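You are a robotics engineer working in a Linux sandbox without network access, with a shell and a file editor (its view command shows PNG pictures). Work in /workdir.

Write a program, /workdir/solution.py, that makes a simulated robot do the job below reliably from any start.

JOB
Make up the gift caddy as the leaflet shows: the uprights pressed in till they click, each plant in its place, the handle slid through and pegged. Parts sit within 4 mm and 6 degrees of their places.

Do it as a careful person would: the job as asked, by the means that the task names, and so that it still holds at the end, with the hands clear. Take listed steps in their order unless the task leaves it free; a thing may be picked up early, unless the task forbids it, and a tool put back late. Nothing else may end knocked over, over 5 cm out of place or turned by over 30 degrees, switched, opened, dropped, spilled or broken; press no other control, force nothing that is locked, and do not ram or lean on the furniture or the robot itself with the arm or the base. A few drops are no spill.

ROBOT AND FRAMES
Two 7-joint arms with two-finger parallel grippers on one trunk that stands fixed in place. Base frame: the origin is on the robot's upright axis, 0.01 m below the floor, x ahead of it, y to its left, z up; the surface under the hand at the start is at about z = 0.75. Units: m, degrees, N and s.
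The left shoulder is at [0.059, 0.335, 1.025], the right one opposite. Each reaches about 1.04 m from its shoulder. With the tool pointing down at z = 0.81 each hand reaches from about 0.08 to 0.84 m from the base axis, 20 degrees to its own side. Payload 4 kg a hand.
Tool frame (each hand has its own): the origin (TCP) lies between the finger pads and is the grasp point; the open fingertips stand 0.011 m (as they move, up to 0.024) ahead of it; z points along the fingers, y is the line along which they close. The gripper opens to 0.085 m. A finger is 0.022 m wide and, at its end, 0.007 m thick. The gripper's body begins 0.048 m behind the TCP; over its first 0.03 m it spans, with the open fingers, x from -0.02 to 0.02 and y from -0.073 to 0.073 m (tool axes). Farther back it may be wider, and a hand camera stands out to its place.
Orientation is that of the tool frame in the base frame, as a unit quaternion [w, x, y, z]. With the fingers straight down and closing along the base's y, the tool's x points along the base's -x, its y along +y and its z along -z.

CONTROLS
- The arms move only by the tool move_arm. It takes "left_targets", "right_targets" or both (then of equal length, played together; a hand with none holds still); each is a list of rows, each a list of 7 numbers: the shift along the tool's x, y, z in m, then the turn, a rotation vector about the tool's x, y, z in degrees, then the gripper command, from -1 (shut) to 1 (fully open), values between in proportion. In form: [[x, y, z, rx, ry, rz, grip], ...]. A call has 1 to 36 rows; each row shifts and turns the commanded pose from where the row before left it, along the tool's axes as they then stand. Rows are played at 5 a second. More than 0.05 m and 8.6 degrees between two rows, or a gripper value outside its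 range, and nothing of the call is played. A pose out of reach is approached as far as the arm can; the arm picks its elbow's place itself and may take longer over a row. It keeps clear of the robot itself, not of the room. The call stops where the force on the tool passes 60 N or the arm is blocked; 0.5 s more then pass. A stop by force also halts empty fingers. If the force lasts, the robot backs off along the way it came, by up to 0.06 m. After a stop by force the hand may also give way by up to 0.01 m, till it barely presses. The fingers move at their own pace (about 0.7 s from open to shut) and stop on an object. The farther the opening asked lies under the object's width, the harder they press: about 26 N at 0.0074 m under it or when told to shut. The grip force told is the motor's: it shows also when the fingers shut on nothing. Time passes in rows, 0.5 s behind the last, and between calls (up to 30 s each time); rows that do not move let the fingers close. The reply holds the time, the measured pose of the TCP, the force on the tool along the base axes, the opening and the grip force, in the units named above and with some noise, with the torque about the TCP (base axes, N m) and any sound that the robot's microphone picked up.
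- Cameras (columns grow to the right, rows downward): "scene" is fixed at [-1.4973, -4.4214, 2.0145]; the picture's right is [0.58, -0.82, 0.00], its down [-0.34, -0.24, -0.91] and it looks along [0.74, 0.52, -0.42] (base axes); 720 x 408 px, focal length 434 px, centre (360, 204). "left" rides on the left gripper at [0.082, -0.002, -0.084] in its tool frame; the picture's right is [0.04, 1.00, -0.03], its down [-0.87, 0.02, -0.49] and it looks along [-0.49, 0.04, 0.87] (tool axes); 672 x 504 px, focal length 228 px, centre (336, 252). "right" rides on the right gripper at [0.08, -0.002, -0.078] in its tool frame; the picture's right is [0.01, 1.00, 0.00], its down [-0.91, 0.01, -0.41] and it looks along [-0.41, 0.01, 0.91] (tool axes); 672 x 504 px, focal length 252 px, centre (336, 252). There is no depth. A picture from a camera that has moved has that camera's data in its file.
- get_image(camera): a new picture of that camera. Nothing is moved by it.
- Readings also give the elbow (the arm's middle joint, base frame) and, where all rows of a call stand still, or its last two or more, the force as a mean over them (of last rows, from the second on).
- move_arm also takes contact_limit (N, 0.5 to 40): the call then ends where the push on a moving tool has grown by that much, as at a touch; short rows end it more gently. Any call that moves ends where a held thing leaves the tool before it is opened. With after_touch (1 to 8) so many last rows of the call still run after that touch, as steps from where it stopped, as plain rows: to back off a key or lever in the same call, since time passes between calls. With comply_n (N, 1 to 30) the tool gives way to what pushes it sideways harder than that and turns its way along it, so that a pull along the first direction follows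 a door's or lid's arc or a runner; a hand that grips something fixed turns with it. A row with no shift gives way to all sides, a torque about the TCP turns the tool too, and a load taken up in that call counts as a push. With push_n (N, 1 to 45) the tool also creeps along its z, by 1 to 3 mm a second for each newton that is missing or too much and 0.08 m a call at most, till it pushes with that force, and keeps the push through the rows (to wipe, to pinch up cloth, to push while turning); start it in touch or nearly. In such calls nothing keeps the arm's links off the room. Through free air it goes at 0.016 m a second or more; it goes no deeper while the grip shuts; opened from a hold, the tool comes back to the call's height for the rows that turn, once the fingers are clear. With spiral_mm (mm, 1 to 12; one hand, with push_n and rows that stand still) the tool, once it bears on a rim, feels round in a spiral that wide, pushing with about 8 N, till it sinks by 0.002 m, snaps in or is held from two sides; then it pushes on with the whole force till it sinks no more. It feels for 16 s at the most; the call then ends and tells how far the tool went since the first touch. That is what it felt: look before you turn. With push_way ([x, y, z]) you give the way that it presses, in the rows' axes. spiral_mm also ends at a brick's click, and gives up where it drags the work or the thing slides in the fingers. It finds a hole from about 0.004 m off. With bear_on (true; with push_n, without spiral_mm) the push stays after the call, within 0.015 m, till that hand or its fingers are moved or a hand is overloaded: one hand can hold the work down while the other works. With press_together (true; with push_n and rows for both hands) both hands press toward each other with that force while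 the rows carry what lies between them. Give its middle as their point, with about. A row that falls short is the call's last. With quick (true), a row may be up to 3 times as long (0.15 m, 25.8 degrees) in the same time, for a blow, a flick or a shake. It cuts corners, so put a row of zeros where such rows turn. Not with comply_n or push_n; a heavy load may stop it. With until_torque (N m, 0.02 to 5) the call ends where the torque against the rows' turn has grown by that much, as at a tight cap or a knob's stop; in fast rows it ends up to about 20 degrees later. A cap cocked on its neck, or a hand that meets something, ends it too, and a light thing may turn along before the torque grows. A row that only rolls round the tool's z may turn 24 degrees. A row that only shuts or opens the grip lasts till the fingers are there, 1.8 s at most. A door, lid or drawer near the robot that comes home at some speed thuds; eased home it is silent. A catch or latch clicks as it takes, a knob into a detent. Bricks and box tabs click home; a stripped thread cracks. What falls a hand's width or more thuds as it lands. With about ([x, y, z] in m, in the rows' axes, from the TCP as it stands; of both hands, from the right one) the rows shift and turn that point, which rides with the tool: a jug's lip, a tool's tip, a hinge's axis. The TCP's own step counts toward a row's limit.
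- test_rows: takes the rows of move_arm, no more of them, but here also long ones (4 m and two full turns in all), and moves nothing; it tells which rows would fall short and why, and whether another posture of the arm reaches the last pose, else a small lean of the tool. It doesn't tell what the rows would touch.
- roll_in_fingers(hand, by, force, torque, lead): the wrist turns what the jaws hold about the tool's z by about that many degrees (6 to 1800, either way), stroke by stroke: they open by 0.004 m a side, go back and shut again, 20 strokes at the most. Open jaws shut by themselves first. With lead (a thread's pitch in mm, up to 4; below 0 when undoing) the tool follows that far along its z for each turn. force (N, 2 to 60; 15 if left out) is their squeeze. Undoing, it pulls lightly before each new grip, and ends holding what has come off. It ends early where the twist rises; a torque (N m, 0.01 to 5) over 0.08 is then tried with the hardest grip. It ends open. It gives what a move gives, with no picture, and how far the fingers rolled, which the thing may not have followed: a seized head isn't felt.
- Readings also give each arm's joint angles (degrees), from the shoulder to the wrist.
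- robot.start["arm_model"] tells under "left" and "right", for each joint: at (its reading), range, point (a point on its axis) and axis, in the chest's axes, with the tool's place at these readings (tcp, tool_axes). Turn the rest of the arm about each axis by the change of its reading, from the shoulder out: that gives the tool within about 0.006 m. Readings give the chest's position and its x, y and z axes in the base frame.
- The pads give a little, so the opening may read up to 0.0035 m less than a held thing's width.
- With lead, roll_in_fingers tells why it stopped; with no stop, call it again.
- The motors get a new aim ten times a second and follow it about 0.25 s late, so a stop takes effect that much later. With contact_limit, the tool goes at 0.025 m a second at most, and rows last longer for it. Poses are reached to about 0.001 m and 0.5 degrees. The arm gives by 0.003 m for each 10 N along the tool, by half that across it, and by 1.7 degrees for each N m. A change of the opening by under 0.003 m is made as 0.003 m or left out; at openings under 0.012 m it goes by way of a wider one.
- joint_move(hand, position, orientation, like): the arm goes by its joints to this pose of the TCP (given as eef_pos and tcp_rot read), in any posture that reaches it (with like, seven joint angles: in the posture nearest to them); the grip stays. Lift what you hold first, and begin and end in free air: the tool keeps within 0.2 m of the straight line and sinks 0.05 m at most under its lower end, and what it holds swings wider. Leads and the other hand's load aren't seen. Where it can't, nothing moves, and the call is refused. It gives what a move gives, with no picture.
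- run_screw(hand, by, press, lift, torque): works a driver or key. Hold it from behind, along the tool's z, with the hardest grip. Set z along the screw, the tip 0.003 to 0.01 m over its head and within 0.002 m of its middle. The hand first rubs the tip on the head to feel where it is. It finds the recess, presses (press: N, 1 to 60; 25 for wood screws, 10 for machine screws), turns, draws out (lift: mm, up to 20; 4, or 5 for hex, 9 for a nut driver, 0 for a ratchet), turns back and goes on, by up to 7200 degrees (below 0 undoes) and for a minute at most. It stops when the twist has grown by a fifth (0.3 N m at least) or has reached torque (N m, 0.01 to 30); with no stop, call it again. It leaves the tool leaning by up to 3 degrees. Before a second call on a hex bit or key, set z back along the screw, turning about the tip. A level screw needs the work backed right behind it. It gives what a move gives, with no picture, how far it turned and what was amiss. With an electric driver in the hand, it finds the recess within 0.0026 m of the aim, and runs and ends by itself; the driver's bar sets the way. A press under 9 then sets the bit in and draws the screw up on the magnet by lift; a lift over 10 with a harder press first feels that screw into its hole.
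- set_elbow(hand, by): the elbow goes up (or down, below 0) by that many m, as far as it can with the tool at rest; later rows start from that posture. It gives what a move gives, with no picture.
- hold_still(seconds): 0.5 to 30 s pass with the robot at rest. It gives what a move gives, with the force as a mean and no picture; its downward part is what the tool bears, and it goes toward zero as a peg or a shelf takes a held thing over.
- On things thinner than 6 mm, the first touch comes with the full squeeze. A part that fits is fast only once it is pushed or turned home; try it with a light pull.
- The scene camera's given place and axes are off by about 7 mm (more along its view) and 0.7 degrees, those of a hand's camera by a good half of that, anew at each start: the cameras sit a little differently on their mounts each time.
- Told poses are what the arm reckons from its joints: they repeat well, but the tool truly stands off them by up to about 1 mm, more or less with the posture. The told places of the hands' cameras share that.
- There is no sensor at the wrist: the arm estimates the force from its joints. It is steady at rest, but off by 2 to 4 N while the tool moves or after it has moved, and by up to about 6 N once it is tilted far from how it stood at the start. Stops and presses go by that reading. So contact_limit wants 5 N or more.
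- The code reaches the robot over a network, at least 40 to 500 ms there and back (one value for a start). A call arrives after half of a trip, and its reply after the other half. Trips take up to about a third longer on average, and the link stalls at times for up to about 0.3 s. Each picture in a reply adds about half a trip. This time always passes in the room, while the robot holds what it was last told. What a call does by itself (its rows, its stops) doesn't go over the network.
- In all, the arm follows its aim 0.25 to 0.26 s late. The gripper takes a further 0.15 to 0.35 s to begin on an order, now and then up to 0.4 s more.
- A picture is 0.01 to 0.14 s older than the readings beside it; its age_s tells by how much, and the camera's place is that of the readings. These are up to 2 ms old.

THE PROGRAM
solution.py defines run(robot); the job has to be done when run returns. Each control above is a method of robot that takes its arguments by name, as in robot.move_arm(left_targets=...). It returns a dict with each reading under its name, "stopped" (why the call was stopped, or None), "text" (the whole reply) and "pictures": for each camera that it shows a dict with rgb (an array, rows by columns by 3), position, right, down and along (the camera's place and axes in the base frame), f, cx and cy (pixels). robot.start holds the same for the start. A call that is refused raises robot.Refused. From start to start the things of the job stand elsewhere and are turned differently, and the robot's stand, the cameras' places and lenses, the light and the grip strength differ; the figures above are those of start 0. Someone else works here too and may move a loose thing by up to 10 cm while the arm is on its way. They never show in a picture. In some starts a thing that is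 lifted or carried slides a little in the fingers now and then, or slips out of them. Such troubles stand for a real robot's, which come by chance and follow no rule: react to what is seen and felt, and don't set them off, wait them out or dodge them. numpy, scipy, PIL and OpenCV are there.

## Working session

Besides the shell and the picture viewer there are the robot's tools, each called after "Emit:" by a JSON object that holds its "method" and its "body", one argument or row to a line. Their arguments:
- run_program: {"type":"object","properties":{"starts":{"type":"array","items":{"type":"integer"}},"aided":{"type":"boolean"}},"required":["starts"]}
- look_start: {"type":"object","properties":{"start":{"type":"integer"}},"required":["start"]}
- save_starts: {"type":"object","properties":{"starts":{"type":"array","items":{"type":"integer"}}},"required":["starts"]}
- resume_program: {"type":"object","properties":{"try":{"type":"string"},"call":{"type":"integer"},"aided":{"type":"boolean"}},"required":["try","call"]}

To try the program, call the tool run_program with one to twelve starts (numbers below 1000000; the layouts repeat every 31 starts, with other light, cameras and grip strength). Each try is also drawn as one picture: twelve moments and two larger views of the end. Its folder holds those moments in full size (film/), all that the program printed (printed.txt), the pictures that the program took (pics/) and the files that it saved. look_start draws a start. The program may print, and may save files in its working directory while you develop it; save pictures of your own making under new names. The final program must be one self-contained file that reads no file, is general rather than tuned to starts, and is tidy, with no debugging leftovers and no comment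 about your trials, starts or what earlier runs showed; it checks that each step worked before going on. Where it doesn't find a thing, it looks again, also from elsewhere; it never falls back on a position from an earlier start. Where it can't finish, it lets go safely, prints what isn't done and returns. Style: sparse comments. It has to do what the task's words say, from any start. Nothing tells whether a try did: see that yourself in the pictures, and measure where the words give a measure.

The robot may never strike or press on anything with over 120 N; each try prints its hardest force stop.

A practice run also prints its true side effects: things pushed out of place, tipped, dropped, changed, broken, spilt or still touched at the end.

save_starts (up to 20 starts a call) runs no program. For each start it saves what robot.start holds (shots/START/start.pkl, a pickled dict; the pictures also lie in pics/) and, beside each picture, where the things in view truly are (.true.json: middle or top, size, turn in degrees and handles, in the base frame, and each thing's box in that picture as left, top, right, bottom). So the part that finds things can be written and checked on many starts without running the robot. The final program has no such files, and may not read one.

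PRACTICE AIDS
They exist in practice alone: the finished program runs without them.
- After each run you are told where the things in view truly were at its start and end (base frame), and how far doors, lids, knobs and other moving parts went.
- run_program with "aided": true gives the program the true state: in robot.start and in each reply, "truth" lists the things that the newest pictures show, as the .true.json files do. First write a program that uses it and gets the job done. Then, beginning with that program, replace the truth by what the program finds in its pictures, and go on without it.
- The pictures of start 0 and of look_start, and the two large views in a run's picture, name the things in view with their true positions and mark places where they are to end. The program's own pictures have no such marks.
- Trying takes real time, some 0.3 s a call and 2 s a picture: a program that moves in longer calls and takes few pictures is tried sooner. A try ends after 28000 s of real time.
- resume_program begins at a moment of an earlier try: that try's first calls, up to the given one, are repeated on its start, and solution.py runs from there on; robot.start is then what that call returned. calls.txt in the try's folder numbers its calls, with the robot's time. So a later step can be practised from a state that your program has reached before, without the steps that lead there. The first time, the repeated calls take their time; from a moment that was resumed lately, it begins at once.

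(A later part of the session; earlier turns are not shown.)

```bash
cd /workdir/dev; ls; wc -l p*.py
```

```text
ba.py
bak
build.sh
debug.py
draw.py
e1.py
e10.py
e11.py
e12.py
e13.py
e2.py
e3.py
e4.py
e5.py
e6.py
e7.py
e8.py
e9.py
ed.py
fake.py
fall.py
load.py
m2.py
meas.py
mont.py
moved.py
p1_geom.py
p2_vision.py
p2b_parts.py
p3_arm.py
p4_scene.py
p5_plan.py
p6_job.py
par.sh
pegstat.py
show.py
slipstat.py
t1.py
t_a.py
t_b.py
t_cal.py
t_col.py
t_find.py
t_find2.py
t_fing.py
t_fing2.py
t_fing3.py
t_low.py
t_mask.py
t_peg.py
t_plan.py
t_plant.py
t_q.py
t_route.py
t_scene.py
t_seq.py
t_sift.py
t_slice.py
t_stray.py
t_why.py
tab.py
tab.txt
tl.py
x_base.py
x_slide.py
   275 p1_geom.py
   114 p2_vision.py
   401 p2b_parts.py
   215 p3_arm.py
   305 p4_scene.py
   313 p5_plan.py
   484 p6_job.py
    13 pegstat.py
  2120 total
```

```bash
cd /workdir/dev; cat p6_job.py
```

```text
# ---------------------------------------------------------------- the job

SURVEY = {"right": [(0.46, -0.26, 1.08, -20, 24), (0.50, -0.10, 1.08, -5, 14), (0.58, -0.12, 1.09, -80, 5), (0.65, -0.25, 1.10, 180, -6),
                    (0.62, -0.52, 1.10, 170, 0), (0.58, -0.60, 1.09, 80, 8), (0.46, -0.56, 1.08, 20, 10)],
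          "left": [(0.47, 0.36, 1.08, -40, 12), (0.60, 0.42, 1.09, 275, 5), (0.65, 0.18, 1.10, 180, -6), (0.56, 0.06, 1.08, 80, 2),
                   (0.52, -0.02, 1.08, 5, 10), (0.45, 0.12, 1.08, 15, 26)]}
TIME_LIMIT, STALLS = 7000, 8


def must(why, what):
    if why:
        raise Trouble(f"{what}: {why}")


class Job:
    def __init__(self, robot):
        self.rig, self.scene, self.rng = Rig(robot), Scene(), np.random.default_rng(0)
        self.arms = list(self.rig.arms.values())
        self.surveys = self.stalls = 0
        for arm in self.arms:
            arm.view_of(robot.start["pictures"][arm.name])

    @property
    def held(self):
        return [arm.held for arm in self.arms if arm.held]

    @property
    def in_time(self):
        return self.rig.reply["time_s"] < TIME_LIMIT

    def other(self, arm):
        return self.rig.arms[OTHER[arm.name]]

    def around(self, arm):
        return self.scene.obstacles(arm.held) + STAND + self.other(arm).solid()

    # ---- moving about

    def travel(self, arm, goal, joints=None):
        """Takes the hand through free air."""
        q, worth = arm.chain.styles(goal[None, None])
        near = np.abs(q[0, :, 0] - (arm.joints if joints is None else joints)).max(1) / (400 if joints is None else 5)
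        joints = q[0, (np.maximum(worth[0], -2) - near).argmax(), 0]
        arm.haven, arm.bound, why = None, goal, "no free way"
        for _ in range(3):
            for hop in route(arm.chain, arm.joints, joints, arm.balls(), self.around(arm), bool(arm.held), self.rng) or ():
                why = arm.swing_to(goal if np.array_equal(hop, joints) else arm.chain.forward(hop)[0], hop)
                if why:
                    break
            if not why:
                arm.haven = goal
                return
            note("travel", why)
            if not any(harmless in why for harmless in ("no free way", "refused", "left the tool")):
                raise Trouble(f"the {arm.name} hand didn't get through: {why}")
        raise NoWay(f"no way for the {arm.name} hand")

    def park(self, arm):
        """Takes a hand out of the way; with a load it stays over the bench."""
        spot = (0.5, 0.45 * SIDE[arm.name] - 0.08, self.scene.table + 0.38) if arm.held else (0.28, 0.72 * SIDE[arm.name], 1.1)
        if dist(arm.pose[:3, 3], spot) > 0.02:
            poses = np.array([frame(spot, R @ (arm.pose[:3, :3] if arm.held else tool_down(0))) for R in spins(12)])
            q, worth = arm.chain.styles(poses[:, None])
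            k, style = np.unravel_index((worth - np.abs(q[:, :, 0] - arm.joints).max(2) / 150).argmax(), worth.shape)
            self.travel(arm, poses[k], q[k, style, 0])

    # ---- looking

    def survey(self):
        """Looks over the whole bench, each time from slightly different places."""
        views = []
        for arm in self.arms[::-1]:
            if not arm.held:
                self.park(self.other(arm))
                for stop in SURVEY[arm.name]:
                    x, y, z, yaw, pitch = stop + self.rng.uniform(-1, 1, 5) * (0.03, 0.03, 0, 10, 3) * bool(self.surveys)
                    with suppress(NoWay):
                        views.append(self.look_from(arm, frame((x, y, z), tool_down(yaw, pitch))))
        self.surveys += 1
        self.scene.read(views, self.held)

    def look_from(self, arm, goal, joints=None):
        self.travel(arm, goal, joints)
        arm.opening = OPEN
        arm.rest(3 if arm.width < OPEN - 0.003 else 1)
        return arm.snap()

    def look(self, arm):
        """A new picture, checked for things that have gone from their places."""
        arm.rest(loaded=True)
        view, scene = arm.snap(), self.scene
        for thing in [scene.caddy, *scene.loose]:
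            if thing not in self.held and dist(view.eye, thing.middle) < 0.5:
                bare, seen = share([view], thing, "bench", scene.cover(thing))
                note(bare > 0.15 and seen > 0.3, "bare", thing.shape.name, bare, seen)
                if bare > 0.4 and seen > 0.5:
                    raise Trouble(f"the {thing.shape.name} is gone from its place")
        return view

    def watch(self, arm, probes, wish, keep_off):
        """A picture of the probes by a free hand."""
        worker = self.other(arm)
        cover = worker.solid() + solid_of(self.scene.things, worker.held)
        for liking in (wish, lambda d: wish(d) / 2):
            for goal, joints in itertools.islice(vantages(arm, probes, liking, self.around(arm) + keep_off, cover), 4):
                with suppress(NoWay):
                    return self.look_from(arm, goal, joints)
        raise Trouble("no view of the work")

    def refit(self, views, thing):
        """Corrects a thing's pose; returns whether it was in sight."""
        scene = self.scene
        seen, cover = copy(thing), scene.cover(thing)
        if thing.shape in PLANTS and np.prod(share(views, thing, "bench", cover, POT_RINGS)) > 0.16 + 0.05 * self.stalls:
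            raise Trouble(f"the {thing.shape.name} isn't where it was")
        if thing.shape in PLANTS or thing is scene.bar_seat.part or not in_sight(views, thing, cover):
            return False
        tilt = 0.3 if thing.shape is UPRIGHT or thing.pose[2, 2] < 0.9999 else 0.03
        quality = fit(views, seen, (3, 3, 0.5, tilt, tilt, 1), (8, 4, 2), cover)
        note("refit", seen, quality, thing.pose)
        if quality < 0.4:
            raise Trouble(f"the {thing.shape.name} isn't where it was")
        scene.move(thing, seen.pose)
        return True

    def feel_out(self, arm, views, slips):
        """Finds how the held thing sits in the fingers, trying these slips (mm across, mm down, degrees)."""
        thing, tool = arm.held, arm.pose
        cover = self.scene.cover(thing)
        play = (4, 2, 4, 3, 4, 0.1) if thing.shape in PLANTS else (4, 0.7, 4, 0.4, 4, 0.4)
        best = (0, thing.pose)
        for x, down, lean in slips:
            trial = Thing(thing.shape, shifted(tool @ nudge((x, 0, 0, 0, lean, 0)) @ arm.hold, -down / 1000 * Z), thing.scale)
            quality = fit(views, trial, play, (10, 6, 3, 2) if len(slips) > 1 else (4, 2), cover, tool)
            best = max(best, (quality - 0.03 * bool(x or down or lean), trial.pose), key=lambda pair: pair[0])
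            if quality > 0.85:
                break
        note("in hand", Thing(thing.shape, best[1], thing.scale), best[0], thing.pose)
        if best[0] > 0.4:
            thing.pose = best[1]
            arm.take(thing)
        return best[0]

    # ---- handling

    def fetch(self, errand):
        arm, thing, grip = errand.arm, errand.thing, errand.grip
        thing.pose = thing.pose @ errand.pick_turn
        width, near = grip.width * thing.scale, 0.075 if thing.shape in (UPRIGHT, *PLANTS) else 0.04

        def tool(up):
            return raised(thing.pose @ grip.pose(thing.scale), up)

        self.park(self.other(arm))
        self.travel(arm, tool(errand.pick_lift), errand.pick_joints)
        arm.opening = OPEN
        self.refit([self.look(arm)], thing)
        arm.opening = pick_opening(grip, thing.scale)
        must(arm.line(tool(near), 0.025), "on the way down")
        self.refit([self.look(arm)], thing)
        must(arm.line(tool(near - 0.005)), "on the way down")
        arm.feel(tool(0), 0.02)
        must(dist(arm.pose[:3, 3], tool(0)[:3, 3]) > 0.004 and "something is in the way", f"reaching round the {thing.shape.name}")
        if thing.shape in PLANTS:
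            arm.grip(width)
            arm.snug()
            for _ in range(2):
                arm.shift(-0.003 * Z, 0.002, loaded=True)
                arm.shift(0.003 * Z, loaded=True)
                arm.snug()
        else:
            arm.grip(0.0)
            thing.pose = shifted(thing.pose, -carry(inv(arm.pose), thing.point(*grip.spot))[1] * arm.pose[:3, 1])
        note("grip", arm.width * 1000, width * 1000, arm.squeeze)
        if arm.squeeze < 8 or not (0.6 * width if thing.shape in PLANTS else width - 0.004) < arm.width < width + 0.005:
            raise Trouble(f"the fingers didn't close on the {thing.shape.name}")
        arm.grasp = grip
        arm.take(thing)
        if thing in self.scene.loose:
            self.lift(errand)

    def lift(self, errand):
        arm, start = errand.arm, errand.arm.aim
        why = arm.shift(0.03 * Z, 0.008)
        if errand.plain and (why or arm.slid > 0.003):
            arm.line(start, 0.008, contact_limit=6)
            arm.let_go(pick_opening(errand.grip, errand.thing.scale))
            raise Trouble(f"the {errand.thing.shape.name} didn't hold")
        arm.snug() if errand.thing.shape in PLANTS else None
        must(arm.line(shifted(start, errand.pick_lift * Z), 0.03), "lifting")

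    def release(self, errand):
        arm = errand.arm
        arm.let_go(put_opening(errand.grip, errand.thing.scale))
        start = arm.pose
        arm.haven = raised(start, max(errand.lift, 0.08))
        if errand.seat:
            if not errand.seat.part:
                self.scene.loose.remove(errand.thing)
            errand.seat.part = errand.thing
            errand.seat.done = errand.thing.shape in (PEG, *PLANTS) or self.rig.clicked
            if not errand.sliding:
                errand.thing.pose = errand.home
        must(arm.line(raised(start, 0.02), 0.01) or arm.line(raised(start, errand.lift), 0.025), "drawing back")
        arm.haven = None

    def sink(self, errand, gap):
        """Feels the held thing down from `gap` over its seat; returns whether it went in."""
        arm, thing = errand.arm, errand.thing
        must(arm.close_in(errand.tool(errand.mouth + gap), arm.hold[:3, 3], -Z), "coming over the seat")
        arm.feel(shifted(arm.aim, ((errand.short or -0.004) - errand.height) * Z), 0.004)
        note("down", errand.height * 1000)
        as_gripped = (arm.pose @ inv(arm.grasp.pose(thing.scale)) - errand.home)[2, 3]  # a plant may have slid down since
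        if errand.height < errand.short + 0.004 or (as_gripped - 0.4 * errand.mouth if thing.shape in PLANTS else errand.height) < 0.01:
            return True
        arm.shift(((errand.lift if thing.shape in PLANTS else errand.mouth + 0.015) - min(errand.height, errand.mouth)) * Z, 0.01)
        return False

    def aim_at_seat(self, errand, views, slips):
        """Measures the held thing against its seat."""
        scene, thing = self.scene, errand.thing
        marks = [scene.caddy] * self.refit(views, scene.caddy)
        if errand.seat and thing.shape is PEG:
            self.verify(scene.bar_seat, views)
            marks = [scene.bar_seat.part.near(errand.place[:3, 3], 0.05)]
        for view, mark in itertools.product(views, marks):
            register(view, mark, scene.cover(scene.caddy if mark is scene.caddy else scene.bar_seat.part))
        doubtful = thing.shape in PLANTS and errand.seat and not errand.plain
        if self.feel_out(errand.arm, views, slips) < (0.58 if doubtful else 0.4):
            raise Trouble(f"the {thing.shape.name} can't be made out in the fingers")
        note("miss", (errand.home - thing.pose)[:2, 3] * 1000, errand.height * 1000)

    def lower(self, errand):
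        """Brings the held thing over its place and down; the other hand watches where that takes more care."""
        arm, thing, viewer = errand.arm, errand.thing, self.other(errand.arm)
        self.park(viewer)
        self.travel(arm, errand.tool(errand.lift), errand.joints)
        own = self.look(arm)
        if (self.refit([own], self.scene.caddy) or not errand.seat) and errand.plain and arm.slid < 0.002 and thing.shape is not PEG:
            if thing.shape in PLANTS or self.feel_out(arm, [own], STILL) > 0.6:
                if self.sink(errand, 0.018 if thing.shape in PLANTS else 0.008):
                    return
                own = self.look(arm)
        ring = np.c_[circle(1, count=4), np.zeros(4)]
        probes = np.r_[carry(thing.pose, ring * min(0.02, thing.shape.size[0] / 2) + 0.01 * Z),
                       carry(errand.place, ring * 0.008 + (errand.mouth + 0.005) * Z)[:4 * (thing.shape not in PLANTS)]]
        across = arm.pose[:3, 1]
        sweep = union((hand_solid(0.06) + HAND_FITTINGS).at(errand.tool(up)) for up in (0, errand.lift / 2))
        side = self.watch(viewer, probes, lambda d: 3 * np.abs(d @ across) - 3 - 2 * np.abs(d[:, 2] - 0.4), sweep)
        planned = arm.hold
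        self.aim_at_seat(errand, [own, side], SLID if errand.plain else SWUNG)
        moved = inv(planned) @ arm.hold
        if dist(rotvec(moved[:3, :3])) > 8:
            raise Trouble(f"the {thing.shape.name} has turned in the fingers")
        must(arm.line(errand.tool(errand.height), 0.02, 4), "over the seat")
        for _ in range(3):
            if errand.seat and thing.shape not in PLANTS:
                must(arm.line(errand.tool(errand.mouth + 0.012), 0.02, 4), "coming over the seat")
                self.aim_at_seat(errand, [self.look(arm), viewer.snap()], STILL)
            if self.sink(errand, 0.004):
                return
            self.aim_at_seat(errand, [self.look(arm), viewer.snap()], SLID)
        raise Trouble(f"the {thing.shape.name} doesn't go in")

    def press(self, seat):
        """Presses on a part's top with the shut fingertips, harder and harder till it is home."""
        part, scene = seat.part, self.scene
        top = part.point(0, 0, part.shape.size[2])
        arm, goal, joints = press_stance(self.arms, top, scene.obstacles(part) + STAND)
        must(not arm and "out of reach", f"pressing the {part.shape.name}")
        self.park(self.other(arm))
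        self.travel(arm, shifted(goal, 0.06 * Z), joints)
        arm.opening = OPEN
        self.verify(seat, [self.look(arm)])
        arm.grip(0.0)
        self.rig.heard.clear()
        must(arm.line(shifted(goal, part.point(0, 0, part.shape.size[2] + 0.008) - top), 0.02), "coming over the part")
        arm.shift(-0.03 * Z, 0.004, contact_limit=6, loaded=True)
        for force in (15, 25, 35, 45, 45) if part.shape is UPRIGHT else (8,):
            if not self.rig.clicked:
                why = arm.rest(6, push_n=force, push_way=[float(v) for v in -arm.pose[2, :3]], loaded=True)
                note("push", force, why, arm.force, self.rig.heard, (carry(arm.pose, press_tip(arm.pose)) - top) * 1000)
        arm.aim = arm.pose
        seat.done = True
        scene.settle_in(seat)
        must(arm.line(arm.haven, 0.015), "drawing back")
        self.inspect(arm, seat)
        must(not seat.done and "it still stands proud", f"the {part.shape.name}")

    def inspect(self, arm, seat):
        """Checks a part that the hand has just left; the handle and its pegs take a look from the side."""
        bar_seat, arm.opening = self.scene.bar_seat, OPEN
        if seat.shape not in (BAR, PEG):
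            return self.verify(seat, [self.look(arm)])
        side = np.sign(carry(inv(bar_seat.part.pose), arm.pose[:3, 3])[0])
        probes = np.array([bar_seat.part.point(side * x, 0, z) for x, z in ((0.16, 0), (0.15, 0.013), (BAR_HOLE, 0.03))])
        out = side * bar_seat.part.pose[:3, 0]
        view = self.watch(arm, probes, lambda d: -4 * np.abs(d @ out - 0.1) - 4 * np.abs(d[:, 2] - 0.55), NOTHING)
        for each in dict.fromkeys((bar_seat, seat)):
            self.verify(each, [view])

    def verify(self, seat, views):
        self.refit(views, self.scene.caddy)
        if not self.scene.check(views, seat):
            raise Trouble(f"the {seat.shape.name} isn't in its seat")

    def thread(self, errand):
        """Slides the held handle through the windows that lie ahead of it, and home."""
        arm, bar, scene = errand.arm, errand.thing, self.scene
        if bar in scene.loose:
            self.park(self.other(arm))
            self.travel(arm, errand.home @ frame(-BAR_RUN * bar.scale * X) @ inv(arm.hold), errand.joints)
        posts = sorted((t for t in scene.fitted if t.shape is UPRIGHT), key=lambda t: t.middle @ errand.home[:3, 0])
        for post, behind in zip(posts, (None, posts[0])):
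            if (post.middle - bar.point(BAR_END, 0, 0)) @ errand.home[:3, 0] > 0:
                self.enter(errand, post, behind)
        axis = bar.pose[:3, 0]
        must(arm.shift(axis * ((errand.home - bar.pose)[:3, 3] @ axis - errand.short), 0.005, loaded=True), "sliding the handle home")

    def enter(self, errand, post, behind):
        """Gets the handle's tip into an upright's window."""
        arm, bar, scene, viewer = errand.arm, errand.thing, self.scene, self.other(errand.arm)
        axis, tip = errand.home[:3, 0], np.array([BAR_END * bar.scale, 0, 0])

        def window():
            return post.point(0, 0, WINDOW_Z)

        def gap():
            return (window() - carry(bar.pose, tip)) @ axis

        def measure(views, slips):
            self.refit(views, scene.caddy)
            head, cover = post.near(window(), 0.08), scene.cover(post)
            must(fit(views, head, (2, 2, 2, 0.1, 0.1, 0.3), (7, 4, 2), cover, frame(window())) < 0.3 and "not found", "the window")
            note("post", head, 1, post.pose)
            post.pose = head.pose
            for view in views:
                register(view, head, cover)
            before = bar.pose
            must(self.feel_out(arm, views, slips) < 0.4 and "it can't be made out in the fingers", "the handle")
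            bar.pose = shifted(bar.pose, axis * ((before - bar.pose)[:3, 3] @ axis))
            if slips is SLID:
                fit_bar(views, bar, scene.cover(bar), window())
            arm.take(bar)

        self.park(viewer) if behind else None
        must(arm.shift(bar.pose[:3, 0] * (gap() - 0.02), 0.012, loaded=True), "sliding the handle")
        probes = carry(frame(window(), errand.home[:3, :3]), [(x, y, z) for x in (-0.012, -0.03) for y, z in ((0, 0.011), (0.009, 0), (-0.009, 0))])
        sweep = union((hand_solid(0.03) + HAND_FITTINGS).at(shifted(arm.pose, t * axis)) for t in (0.04, 0.08))
        for _ in range(3):
            views = [self.watch(viewer, probes, lambda d: -3 * d[:, 2] - 2 * np.abs(d @ axis + 0.4), sweep)]
            first = unit(np.cross(axis, views[0].eye - window()))
            views.append(self.watch(viewer, probes, lambda d: 4 * np.abs(d @ first) - 3.6 - 2 * np.abs(d @ axis + 0.3), sweep))
            measure(views + [arm.snap()] if abs(unit(views[1].eye - window()) @ first) < 0.4 else views, SLID)
            if behind:
                pivot = behind.point(0, 0, WINDOW_Z)
                pivot = bar.pose[:3, 3] + bar.pose[:3, 0] * ((pivot - bar.pose[:3, 3]) @ bar.pose[:3, 0])
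                goal = frame(pivot, swing(bar.pose[:3, 0], window() - pivot)) @ frame(-pivot) @ bar.pose
            else:
                goal = frame(window() - axis * (gap() + tip[0]), errand.home[:3, :3])
            note("tip", (carry(goal, tip) - carry(bar.pose, tip)) * 1000, rotvec(goal[:3, :3] @ bar.pose[:3, :3].T))
            if behind:
                why = arm.line(goal @ inv(bar.pose) @ arm.aim, 0.02, 4, loaded=True)
            else:
                why = arm.close_in(shifted(goal, (gap() - 0.009) * axis) @ inv(arm.hold), carry(arm.hold, tip), axis)
            must(why, "aiming the handle")
            arm.feel(shifted(arm.aim, bar.pose[:3, 0] * (gap() + 0.002)), 0.003)
            measure([viewer.snap()], STILL)
            note("in", gap() * 1000)
            if gap() < 0.002:
                return
            must(arm.shift(bar.pose[:3, 0] * (gap() - 0.02), 0.005, loaded=True), "drawing the handle back")
        raise Trouble("the handle doesn't go into the window")

    # ---- the order of work

    def choose(self):
        """The best way to fill the hardest of the seats whose turn it is."""
        scene, due = self.scene, self.scene.due
        astray = self.held or [t for t in scene.loose if scene.caddy.solid.distance(t.middle * (1, 1, 0) + scene.table * Z) < 0.005]
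        for thing in scene.loose if not scene.fitted and not astray else ():
            errand = hemmed_in(scene, thing, self.arms) and relay(scene, thing, [], self.arms, self.rng)
            if errand and errand.arm:
                return errand
        best = None
        for seat in best_order(scene, self.arms):
            errands = [Errand(scene, thing, seat).plan(self.arms) for thing in astray[:1] or scene.loose
                       if thing.shape is seat.shape and not seat.part and (self.stalls < 3 or not self.held)]
            best = max((errand for errand in errands + [best] if errand and errand.arm), key=lambda errand: errand.worth, default=None)
            if best and (best.plain or best.worth > 3.5 or self.held):
                return best
        for thing in astray[:1] or self.rng.permutation([t for t in scene.loose if t.shape in [seat.shape for seat in due]]):
            if not best or thing is best.thing:
                errand = relay(scene, thing, [seat for seat in due if seat.shape is thing.shape], self.arms, self.rng)
                if errand and errand.arm and (not best or errand.spot[2, 2] > 0.99):
                    return errand
        must(not best and "out of reach", f"the {due[0].shape.name}")
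        return best

    def advance(self):
        scene = self.scene
        seat = next((seat for seat in scene.due if seat.part), None)
        if seat and seat.shape is not BAR and not self.held:
            return self.press(seat)
        errand = Stroke(scene, seat.part, seat).plan(self.arms) if seat and not self.held else self.choose()
        must(not errand.arm and "out of reach", f"the {errand.thing.shape.name}")
        note("PLAN", errand, errand.seat)
        if not self.held:
            self.fetch(errand)
        self.rig.heard.clear()
        (self.thread if errand.sliding else self.lower)(errand)
        self.release(errand)
        if not errand.seat:
            self.stalls = min(self.stalls, 1)
            return self.survey()
        self.inspect(errand.arm, errand.seat)
        self.stalls = 0

    def back_off(self):
        """Takes the hands out of the work after a setback."""
        for arm in self.arms:
            arm.aim = arm.pose
            if arm.haven is not None and dist(arm.pose[:3, 3], arm.haven[:3, 3]) > 0.01:
                if arm.held is self.scene.bar_seat.part or not arm.held:
                    arm.let_go(min(arm.width + 0.016, OPEN))
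                    arm.haven = raised(arm.pose, np.clip(self.scene.table + 0.26 - arm.pose[2, 3], 0.05, 0.15))
                arm.line(arm.haven, 0.02)
            arm.haven = None

    def finished(self):
        if self.rig.popped and not self.held:  # an upright may have come out of its catch
            self.rig.popped = False
            for seat in self.scene.seats:
                seat.done &= seat.shape is not UPRIGHT
        return not self.scene.due

    def work(self):
        """Takes step after step; looks the bench over anew after each setback, and at the end."""
        while self.in_time:
            try:
                self.back_off()
                if self.stalls != 1 or not self.held:
                    self.survey()
                if self.finished():
                    return
                while not self.finished() and self.in_time:
                    self.advance()
            except Exception as trouble:
                print(f"Setback: {trouble}")
                note(not isinstance(trouble, Trouble), trouble)
                self.stalls += 1
                for arm in self.arms:
                    arm.mishaps.append(arm.bound)
                if self.stalls == STALLS:
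                    return

    def run(self):
        for arm in self.arms:
            arm.shift((1.1 - arm.pose[2, 3]) * Z)
        self.work()
        for arm in self.arms:
            with suppress(Exception):
                self.back_off()
                if arm.held:
                    errand = relay(self.scene, arm.held, [], self.arms, self.rng)
                    self.travel(arm, errand.tool(errand.lift), errand.joints)
                    arm.shift(-(errand.lift + 0.02) * Z, 0.005, contact_limit=6)
                    self.release(errand)
        for arm in self.arms:
            with suppress(Exception):
                self.park(arm)
        undone = [f"{seat.shape.name} (step {seat.step})" for seat in self.scene.seats if not seat.done]
        print("Not in place: " + ", ".join(undone) if undone else "The gift caddy is made up.")


STILL = [(0, 0, 0)]
SLID = list(itertools.product((0, -8, 8), (0, 8, 16), (0, -5, 5)))
SWUNG = SLID + list(itertools.product((0,), (0, 10), leans(10, 18, 26, 34, 42, 50, 60)))


def run(robot):
    Job(robot).run()
```

```bash
cd /workdir/dev; cat p5_plan.py
```

```text
# ---------------------------------------------------------------- planning

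STAND = box((-0.25, -0.45, 0), (0.18, 0.45, 0.76)) + rod((-0.13, 0, 0.7), (-0.13, 0, 1.6), 0.06)
BEST_STANCE = 3.5
BAR_RUN = BAR_END + SLOT_X + 0.03


def spread(poses, points):
    return np.einsum("nij,kj->nki", poses[:, :3, :3], points) + poses[:, None, :3, 3]


def room(poses, balls, obstacles):
    """The clearance of balls that ride with the tool, for each pose."""
    return (obstacles.distance(spread(poses, balls[0])) - balls[1]).min(1)


def elbow_room(arm, joints, obstacles):
    links, radii = arm.chain.balls(*arm.chain.forward(joints)[1:])
    return (obstacles.distance(links) - radii).min(-1)


def stances(arm, ways, opening, obstacles, count=100):
    """The best ways (rows of poses, the first in free air): their indices, the joints at their starts and their worth."""
    q, worth = arm.chain.styles(ways)
    able = np.flatnonzero(worth.max(1) > -np.inf)
    worth -= arm.shyness(ways[:, 0])[:, None]
    gap = np.min([room(poses, hand_balls(round(opening * 1000)), obstacles) for poses in ways[able, 1:].swapaxes(0, 1)], 0)
    worth[able] += np.where(gap > 0.001, 2 * np.minimum(gap / 0.007, 1) + 0.5 * np.minimum(gap / 0.02, 1), -np.inf)[:, None]
    way, style = np.unravel_index(np.argsort(-worth, axis=None)[:count], worth.shape)
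    keep = (worth[way, style] > -np.inf) & (elbow_room(arm, q[way, style], obstacles).min(1) > 0.005)
    return way[keep], q[way, style][keep, 0], worth[way, style][keep]


def raised(poses, by):
    """Poses drawn out of the work: upward, or backward where one finger is lower than the other."""
    return shifted(poses, by * np.where(np.abs(poses[..., 2:3, 1]) < 0.2, Z, -poses[..., :3, 2]))


def pick_opening(grip, scale):
    return min(grip.width * scale + (0.016 if grip.width > 0.04 else 0.024), OPEN)


def put_opening(grip, scale):
    return grip.width * scale + 0.009


class Errand:
    """A thing's way to a seat, or to a spot on the bench. `pick_turn` and `turn` choose among its like sides,
    `mouth` is the seat's depth and `short` how far from home the hand has to leave it."""

    def __init__(self, scene, thing, seat=None, spot=None):
        self.scene, self.thing, self.seat, self.spot = scene, thing, seat, spot
        shape = thing.shape
        self.sliding = bool(seat) and shape is BAR
        self.pick_lift = 0.11 if shape is UPRIGHT else 0.15
        self.lift = {UPRIGHT: 0.1, BAR: 0.04, PEG: 0.06}.get(shape, 0.15) if seat else 0.15
        self.mouth = {UPRIGHT: CADDY_TOP - SLOT_FLOOR, PEG: PIN}.get(shape, CADDY_TOP - POT_FLOOR) * thing.scale * bool(seat)
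        self.plain = thing.pose[2, 2] > 0.99
        self.worth = -np.inf
        self.arm = self.grip = self.pick_turn = self.pick_joints = self.turn = self.joints = self.short = None

    @property
    def place(self):
        return self.scene.place(self.seat) if self.seat else self.spot

    @property
    def home(self):
        return self.place @ self.turn

    @property
    def height(self):
        return self.thing.pose[2, 3] - self.home[2, 3]

    def tool(self, up):
        return shifted(self.home, up * Z) @ inv(self.arm.hold)

    def picks(self, arm, grip, obstacles):
        thing = self.thing
        poses = thing.pose @ thing.shape.turns @ grip.pose(thing.scale)
        ways = np.stack([raised(poses, self.pick_lift), raised(poses, 0.05), poses], 1)
        way, joints, worth = stances(arm, ways, pick_opening(grip, thing.scale), obstacles)
        return way, joints, worth - 3 * np.abs(poses[way, 2, 1])

    def puts(self, arm, tool, opening, obstacles):
        """Stances for setting the thing down with the tool at that pose in its frame, each with how far short it stops."""
        shape, s = self.thing.shape, self.thing.scale
        homes = self.place @ shape.turns
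        out = -homes[:, :3, 0] if self.sliding else Z
        out_of_view = self.sliding * 10 * max(np.linalg.norm(spread(homes, [SLOT_X * X]) - arm.shoulder * (1, -1, 1), axis=2).max() - 0.85, 0)
        found = []
        for k, short in enumerate({UPRIGHT: (0,), BAR: (0, 0.038 * s), PEG: (0, 0.017 * s)}.get(shape, (0, 0.016)) if self.seat else (0,)):
            ends = shifted(homes @ tool, short * out)
            run = [shifted(homes @ tool, t * BAR_RUN * s * out) for t in (1, 0.7, 0.4)] if self.sliding else [shifted(ends, self.lift * Z)]
            way, joints, worth = stances(arm, np.stack(run + [raised(ends, self.lift / 2), ends], 1), opening, obstacles)
            found.append((way, joints, worth - k * (4 if shape is PEG else 0.8) - out_of_view, np.full(len(way), short)))
        return [np.concatenate(column) for column in zip(*found)]

    def pair(self, arm, grip, tool, picks, obstacles):
        """Keeps the best match of these pick stances with a put stance, if it beats the plan so far."""
        way, joints, worth = picks
        put_way, put_joints, put_worth, short = self.puts(arm, tool, put_opening(grip, self.thing.scale), obstacles)
        apart = np.abs(joints[:, None] - put_joints)
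        total = worth[:, None] + put_worth - apart.max(2) / 400 - apart.sum(2) / 1200 - grip.cost
        total[(joints[:, None, [1, 5]] * put_joints[:, [1, 5]] < 0).any(2)] -= 3
        if total.max(initial=-np.inf) > self.worth:
            i, j = np.unravel_index(total.argmax(), total.shape)
            turns = self.thing.shape.turns
            self.worth, self.arm, self.grip, self.pick_turn, self.pick_joints = total[i, j], arm, grip, turns[way[i]], joints[i]
            self.turn, self.joints, self.short = turns[put_way[j]], put_joints[j], short[j]

    def plan(self, arms):
        thing = self.thing
        obstacles = self.scene.obstacles(thing) + STAND
        for arm in arms:
            if arm.held is thing:
                self.plain = False
                self.pair(arm, arm.grasp, inv(arm.hold), ([0], arm.joints[None], np.full(1, 3.0)), obstacles)
                return self
        for grip, arm in itertools.product(thing.shape.grips, arms):
            if 2 * BEST_STANCE - grip.cost > self.worth:
                picks = self.picks(arm, grip, obstacles)
                if len(picks[0]):
                    self.pair(arm, grip, grip.pose(thing.scale), picks, obstacles)
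        return self


class Stroke(Errand):
    """A further push of the handle once it is in the uprights."""
    GRIPS = bar_grips(-0.141, -0.085, -0.03, 0.03, 0.085, 0.141)

    def plan(self, arms):
        bar, gap = self.thing, self.place[:3, 3] - self.thing.pose[:3, 3]
        forward = frame(R=turn(Z, 180 * (gap @ self.place[:3, 0] < 0)))
        bar.pose = bar.like(self.place @ forward)
        obstacles = self.scene.obstacles(bar) + STAND
        options = list(itertools.product(self.GRIPS, BAR.turns[::2], (1, 0.6, 0.3)))
        starts = np.array([bar.pose @ side @ grip.pose(bar.scale) for grip, side, _ in options])
        run = [shifted(starts, t * np.outer([part for *_, part in options], gap)) for t in np.linspace(0, 1, 8)]
        ways = np.stack([raised(starts, self.pick_lift), raised(starts, 0.05), *run, raised(run[-1], self.lift)], 1)
        for arm in arms:
            for way, joints, worth in zip(*stances(arm, ways, 0.04, obstacles, 2000)):
                grip, side, part = options[way]
                if worth - grip.cost + 5 * part > self.worth:
                    self.worth, self.arm, self.grip, self.pick_joints = worth - grip.cost + 5 * part, arm, grip, joints
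                    self.pick_turn, self.turn, self.short = side, forward @ side, (1 - part) * dist(gap)
        return self


def best_order(scene, arms):
    """The seats whose turn it is, in the order that leaves the hands the most room."""
    @lru_cache(None)
    def leeway(seat, filled):
        s, best = scene.scale, -np.inf
        obstacles = scene.obstacles() + STAND + scene.filling(filled)
        errand = Errand(scene, Thing(seat.shape, frame(), s), seat)
        for grip, arm in itertools.product(seat.shape.grips, arms):
            if BEST_STANCE - grip.cost > best:
                best = (errand.puts(arm, grip.pose(s), put_opening(grip, s), obstacles)[2] - grip.cost).max(initial=best)
        return round(best, 1)

    orders = itertools.permutations(sorted(scene.due, key=lambda seat: -scene.place(seat)[0, 3]))
    return max(orders, key=lambda seats: sorted(leeway(seat, frozenset(seats[:k])) for k, seat in enumerate(seats)))


def hemmed_in(scene, thing, arms):
    """Whether a loose thing would be hard to take once the caddy is full."""
    errand, obstacles = Errand(scene, thing), scene.obstacles(*scene.loose) + STAND + scene.filling(scene.seats)
    return not any((errand.picks(arm, grip, obstacles)[2] > 1).any() for grip, arm in itertools.product(thing.shape.grips, arms))


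def relay(scene, thing, seats, arms, rng):
    """An errand to a bare spot, where possible one from which the thing can be taken to one of the seats."""
    shape, fallback = thing.shape, None
    obstacles = solid_of(scene.things, thing) + scene.clutter + scene.leaflet.solid
    spots = scene.bare[np.argsort(np.linalg.norm(scene.bare - (*scene.caddy.pose[:2, 3] * (0.8, 0.5), scene.table), axis=1)
                                  + rng.uniform(0, 0.2, len(scene.bare)))]
    tries = 0
    for spot in spots:
        rest = shape.rests[tries // 20]
        moved = Thing(shape, frame(spot, turn(Z, rng.uniform(0, 360))) @ frame(rest[:3, 3] * thing.scale, rest[:3, :3]), thing.scale)
        points, radii = moved.solid.balls()
        if (obstacles.distance(points) - radii).min() > 0.025 and scene.caddy.solid.distance(points).min() > 0.05:
            first = Errand(scene, thing, spot=moved.pose).plan(arms)
            if not first.plain or thing.pose[2, 3] > scene.table + 0.015:
                fallback = max(first, fallback or first, key=lambda e: e.worth)
            if first.arm and all(Errand(scene, moved, seat).plan(arms).arm for seat in seats[:1]):
                return first
            tries += 1
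            if tries == 30:
                break
    return fallback


def press_stance(arms, top, obstacles):
    """The arm, pose and joints with which shut fingertips come down on a point."""
    axes = np.array([tool_down(yaw, pitch) for yaw in range(0, 360, 15) for pitch in leans(0, 12, 24, 36)])
    poses = np.array([frame(top - R @ press_tip(R), R) for R in axes])
    best = (-np.inf, None, None, None)
    for arm in arms:
        for way, joints, worth in zip(*stances(arm, np.stack([shifted(poses, 0.06 * Z), poses], 1), 0.0, obstacles, 2000)):
            worth -= angle(axes[way, :, 2], -Z) / 30 + np.abs(joints - arm.joints).max() / 100
            best = max(best, (worth, arm, poses[way], joints), key=lambda option: option[0])
    return best[1:]


def press_tip(R):
    return np.array([np.clip(-R[2, 0] * 0.1, -0.011, 0.011), 0, fingertip(0)])


def vantages(arm, probes, wish, obstacles, cover):
    """Yields poses and joints, best first, from which the arm's camera sees the probes; `wish` rates directions."""
    sights = np.array([turn(Z, yaw) @ turn(Y, -rise)[:, 0] for rise in range(5, 86, 16)
                       for yaw in np.arange(0, 360, 20 / np.cos(np.radians(rise)))])
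    target, least = probes.mean(0), 2.2 * np.linalg.norm(probes - probes.mean(0), axis=1).max()
    poses, bonus = [], []
    for sight, liking in zip(sights, wish(sights)):
        for reach in (0.14, 0.18, 0.23, 0.3, 0.4):
            eye = target + reach * sight
            if liking > -3 and reach > least and cover.hides(eye, probes).mean() < 0.3:
                axes = swing(Z, -sight) @ np.array(spins(10))
                poses += [frame(eye - R @ arm.mount[:3, 3], R) for R in axes]
                bonus += [liking - reach / 0.1 - 3 * cover.hides(eye, probes).mean()] * len(axes)
    poses = np.reshape(poses, (-1, 4, 4))
    ways = np.stack([shifted(poses, t * (Z - 0.5 * poses[:, :3, 2])) for t in (0, 0.07, 0.15)], 1)
    q, worth = arm.chain.styles(ways)
    _, elbow, wrist = arm.chain.forward(q[:, :, 0])
    crowding = np.maximum(0.28 - arm.chain.side * elbow[..., 1], 0) + np.maximum(0.2 - wrist[..., 0] - arm.chain.side * wrist[..., 1], 0)
    worth += (bonus - arm.shyness(poses))[:, None] - np.abs(q[:, :, 0] - arm.joints).max(2) / 200 - crowding / 0.08
    given = []
    for k in np.argsort(-worth.max(1))[:(worth.max(1) > -np.inf).sum()]:
        joints = q[k, worth[k].argmax()]
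        if all(np.abs(joints[0] - other).max() > 25 for other in given):
            if min(room(ways[k], hand_balls(85, 0.025), obstacles).min(), elbow_room(arm, joints, obstacles).min()) > 0.025:
                given.append(joints[0])
                yield poses[k], joints[0]


def route(chain, start, goal, balls, obstacles, loaded, rng, levels=()):
    """Postures between which the arm can swing in straight joint moves; the goal is the last.
    With `levels`, the load keeps to these heights."""
    def survey(q):
        T, elbow, wrist = chain.forward(q)
        links, radii = chain.balls(elbow, wrist)
        points = spread(T, balls[0])
        gaps = obstacles.distance(np.concatenate([points, links], 1)) - np.r_[balls[1], radii]
        return T, gaps.min(1), (points[..., 2] - balls[1]).min(1)

    both = np.array([start, goal])
    ends, end_gap, end_low = survey(both)
    lean = angle(ends[:, :3, 2], -Z).max() + (25 if loaded else 120)

    def fine(q):
        T, gap, low = survey(q)
        away = np.linalg.norm(T[:, None, :3, 3] - ends[:, :3, 3], axis=-1) + np.abs(q[:, None] - both).max(-1) / 1000
        need = np.minimum((end_gap - 0.003 + 0.1 * away).min(1), 0.025)
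        return (gap > need) & (low > min(end_low.min() - 0.015, 0.96)) & (angle(T[:, :3, 2], -Z) < lean)

    def direct(a, b):
        """Whether joint_move takes the straight way between postures."""
        p = chain.forward(a[..., None, :] + np.linspace(0, 1, 9)[:, None] * (b - a)[..., None, :])[0][..., :3, 3]
        p = p - p[..., :1, :]
        line = unit(p[..., -1:, :])
        along = np.clip((p * line).sum(-1), 0, np.linalg.norm(p[..., -1:, :], axis=-1))
        bulge = np.linalg.norm(p - along[..., None] * line, axis=-1).max(-1)
        return (bulge < 0.16) & (p[..., 2].min(-1) > np.minimum(p[..., -1, 2], 0) - 0.035)

    def passable(a, b):
        return fine(np.linspace(a, b, int(np.abs(a - b).max() / 4) + 4)).all()

    def moved(q, by):
        """Postures like q with the hand shifted."""
        options = chain.inverse(shifted(chain.forward(q)[0], by)[:, None], chain.STYLES)
        return options[np.arange(len(by)), np.abs(options - q[..., None, :]).max(2).argmin(1)]

    def overhead(scatter):
        by = rng.uniform(0, 0.3, (2, 180, 1)) * (Z - ends[:, None, :3, 2] * rng.uniform(0, 1, (2, 180, 1)) + rng.normal(0, 0.15, (2, 180, 3)))
        near, far = (np.r_[[q] * 20, moved(q, back)] for q, back in zip(both, by))
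        t = np.clip(rng.uniform(-0.25, 1.25, (200, 1)) + rng.normal(0, scatter / 120, (200, 7)), 0, 1)
        return near + t * (far - near) + rng.normal(size=(200, 7)) * scatter * rng.uniform(0, 1, (200, 1))

    def aside(scatter):
        q = start + np.clip(rng.uniform(-0.25, 1.25, (200, 1)), 0, 1) * (goal - start)
        return moved(q, np.c_[rng.normal(0, 0.08 + scatter / 500, (200, 2)), rng.choice(levels, 200) - survey(q)[2]])

    if direct(start, goal) and passable(start, goal):
        return [goal]
    nodes, free, blocked = both, set(), {(0, 1)}
    for scatter in (4, 10, 20, 30):
        fresh = rng.permutation(aside(scatter) if levels else overhead(scatter))
        fresh = fresh[chain.ease(fresh) > -0.1]
        nodes = np.r_[nodes, fresh[fine(fresh)][:45]]
        cost = (np.linalg.norm(nodes[:, None] - nodes, axis=-1) + 30) * direct(*np.broadcast_arrays(nodes[:, None], nodes))
        for hop in blocked:
            cost[hop] = cost[hop[::-1]] = 0
        for _ in range(150):
            length, before = dijkstra(cost, indices=0, return_predecessors=True)
            if np.isinf(length[1]):
                break
            path = [1]
            while path[0]:
                path.insert(0, before[path[0]])
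            for hop in zip(path, path[1:]):
                if hop not in free and not passable(*nodes[list(hop)]):
                    blocked.add(hop)
                    cost[hop] = cost[hop[::-1]] = 0
                    cost[list(hop)] *= 1.03
                    break
                free.add(hop)
            else:
                return list(nodes[path[1:]])
    return None
```

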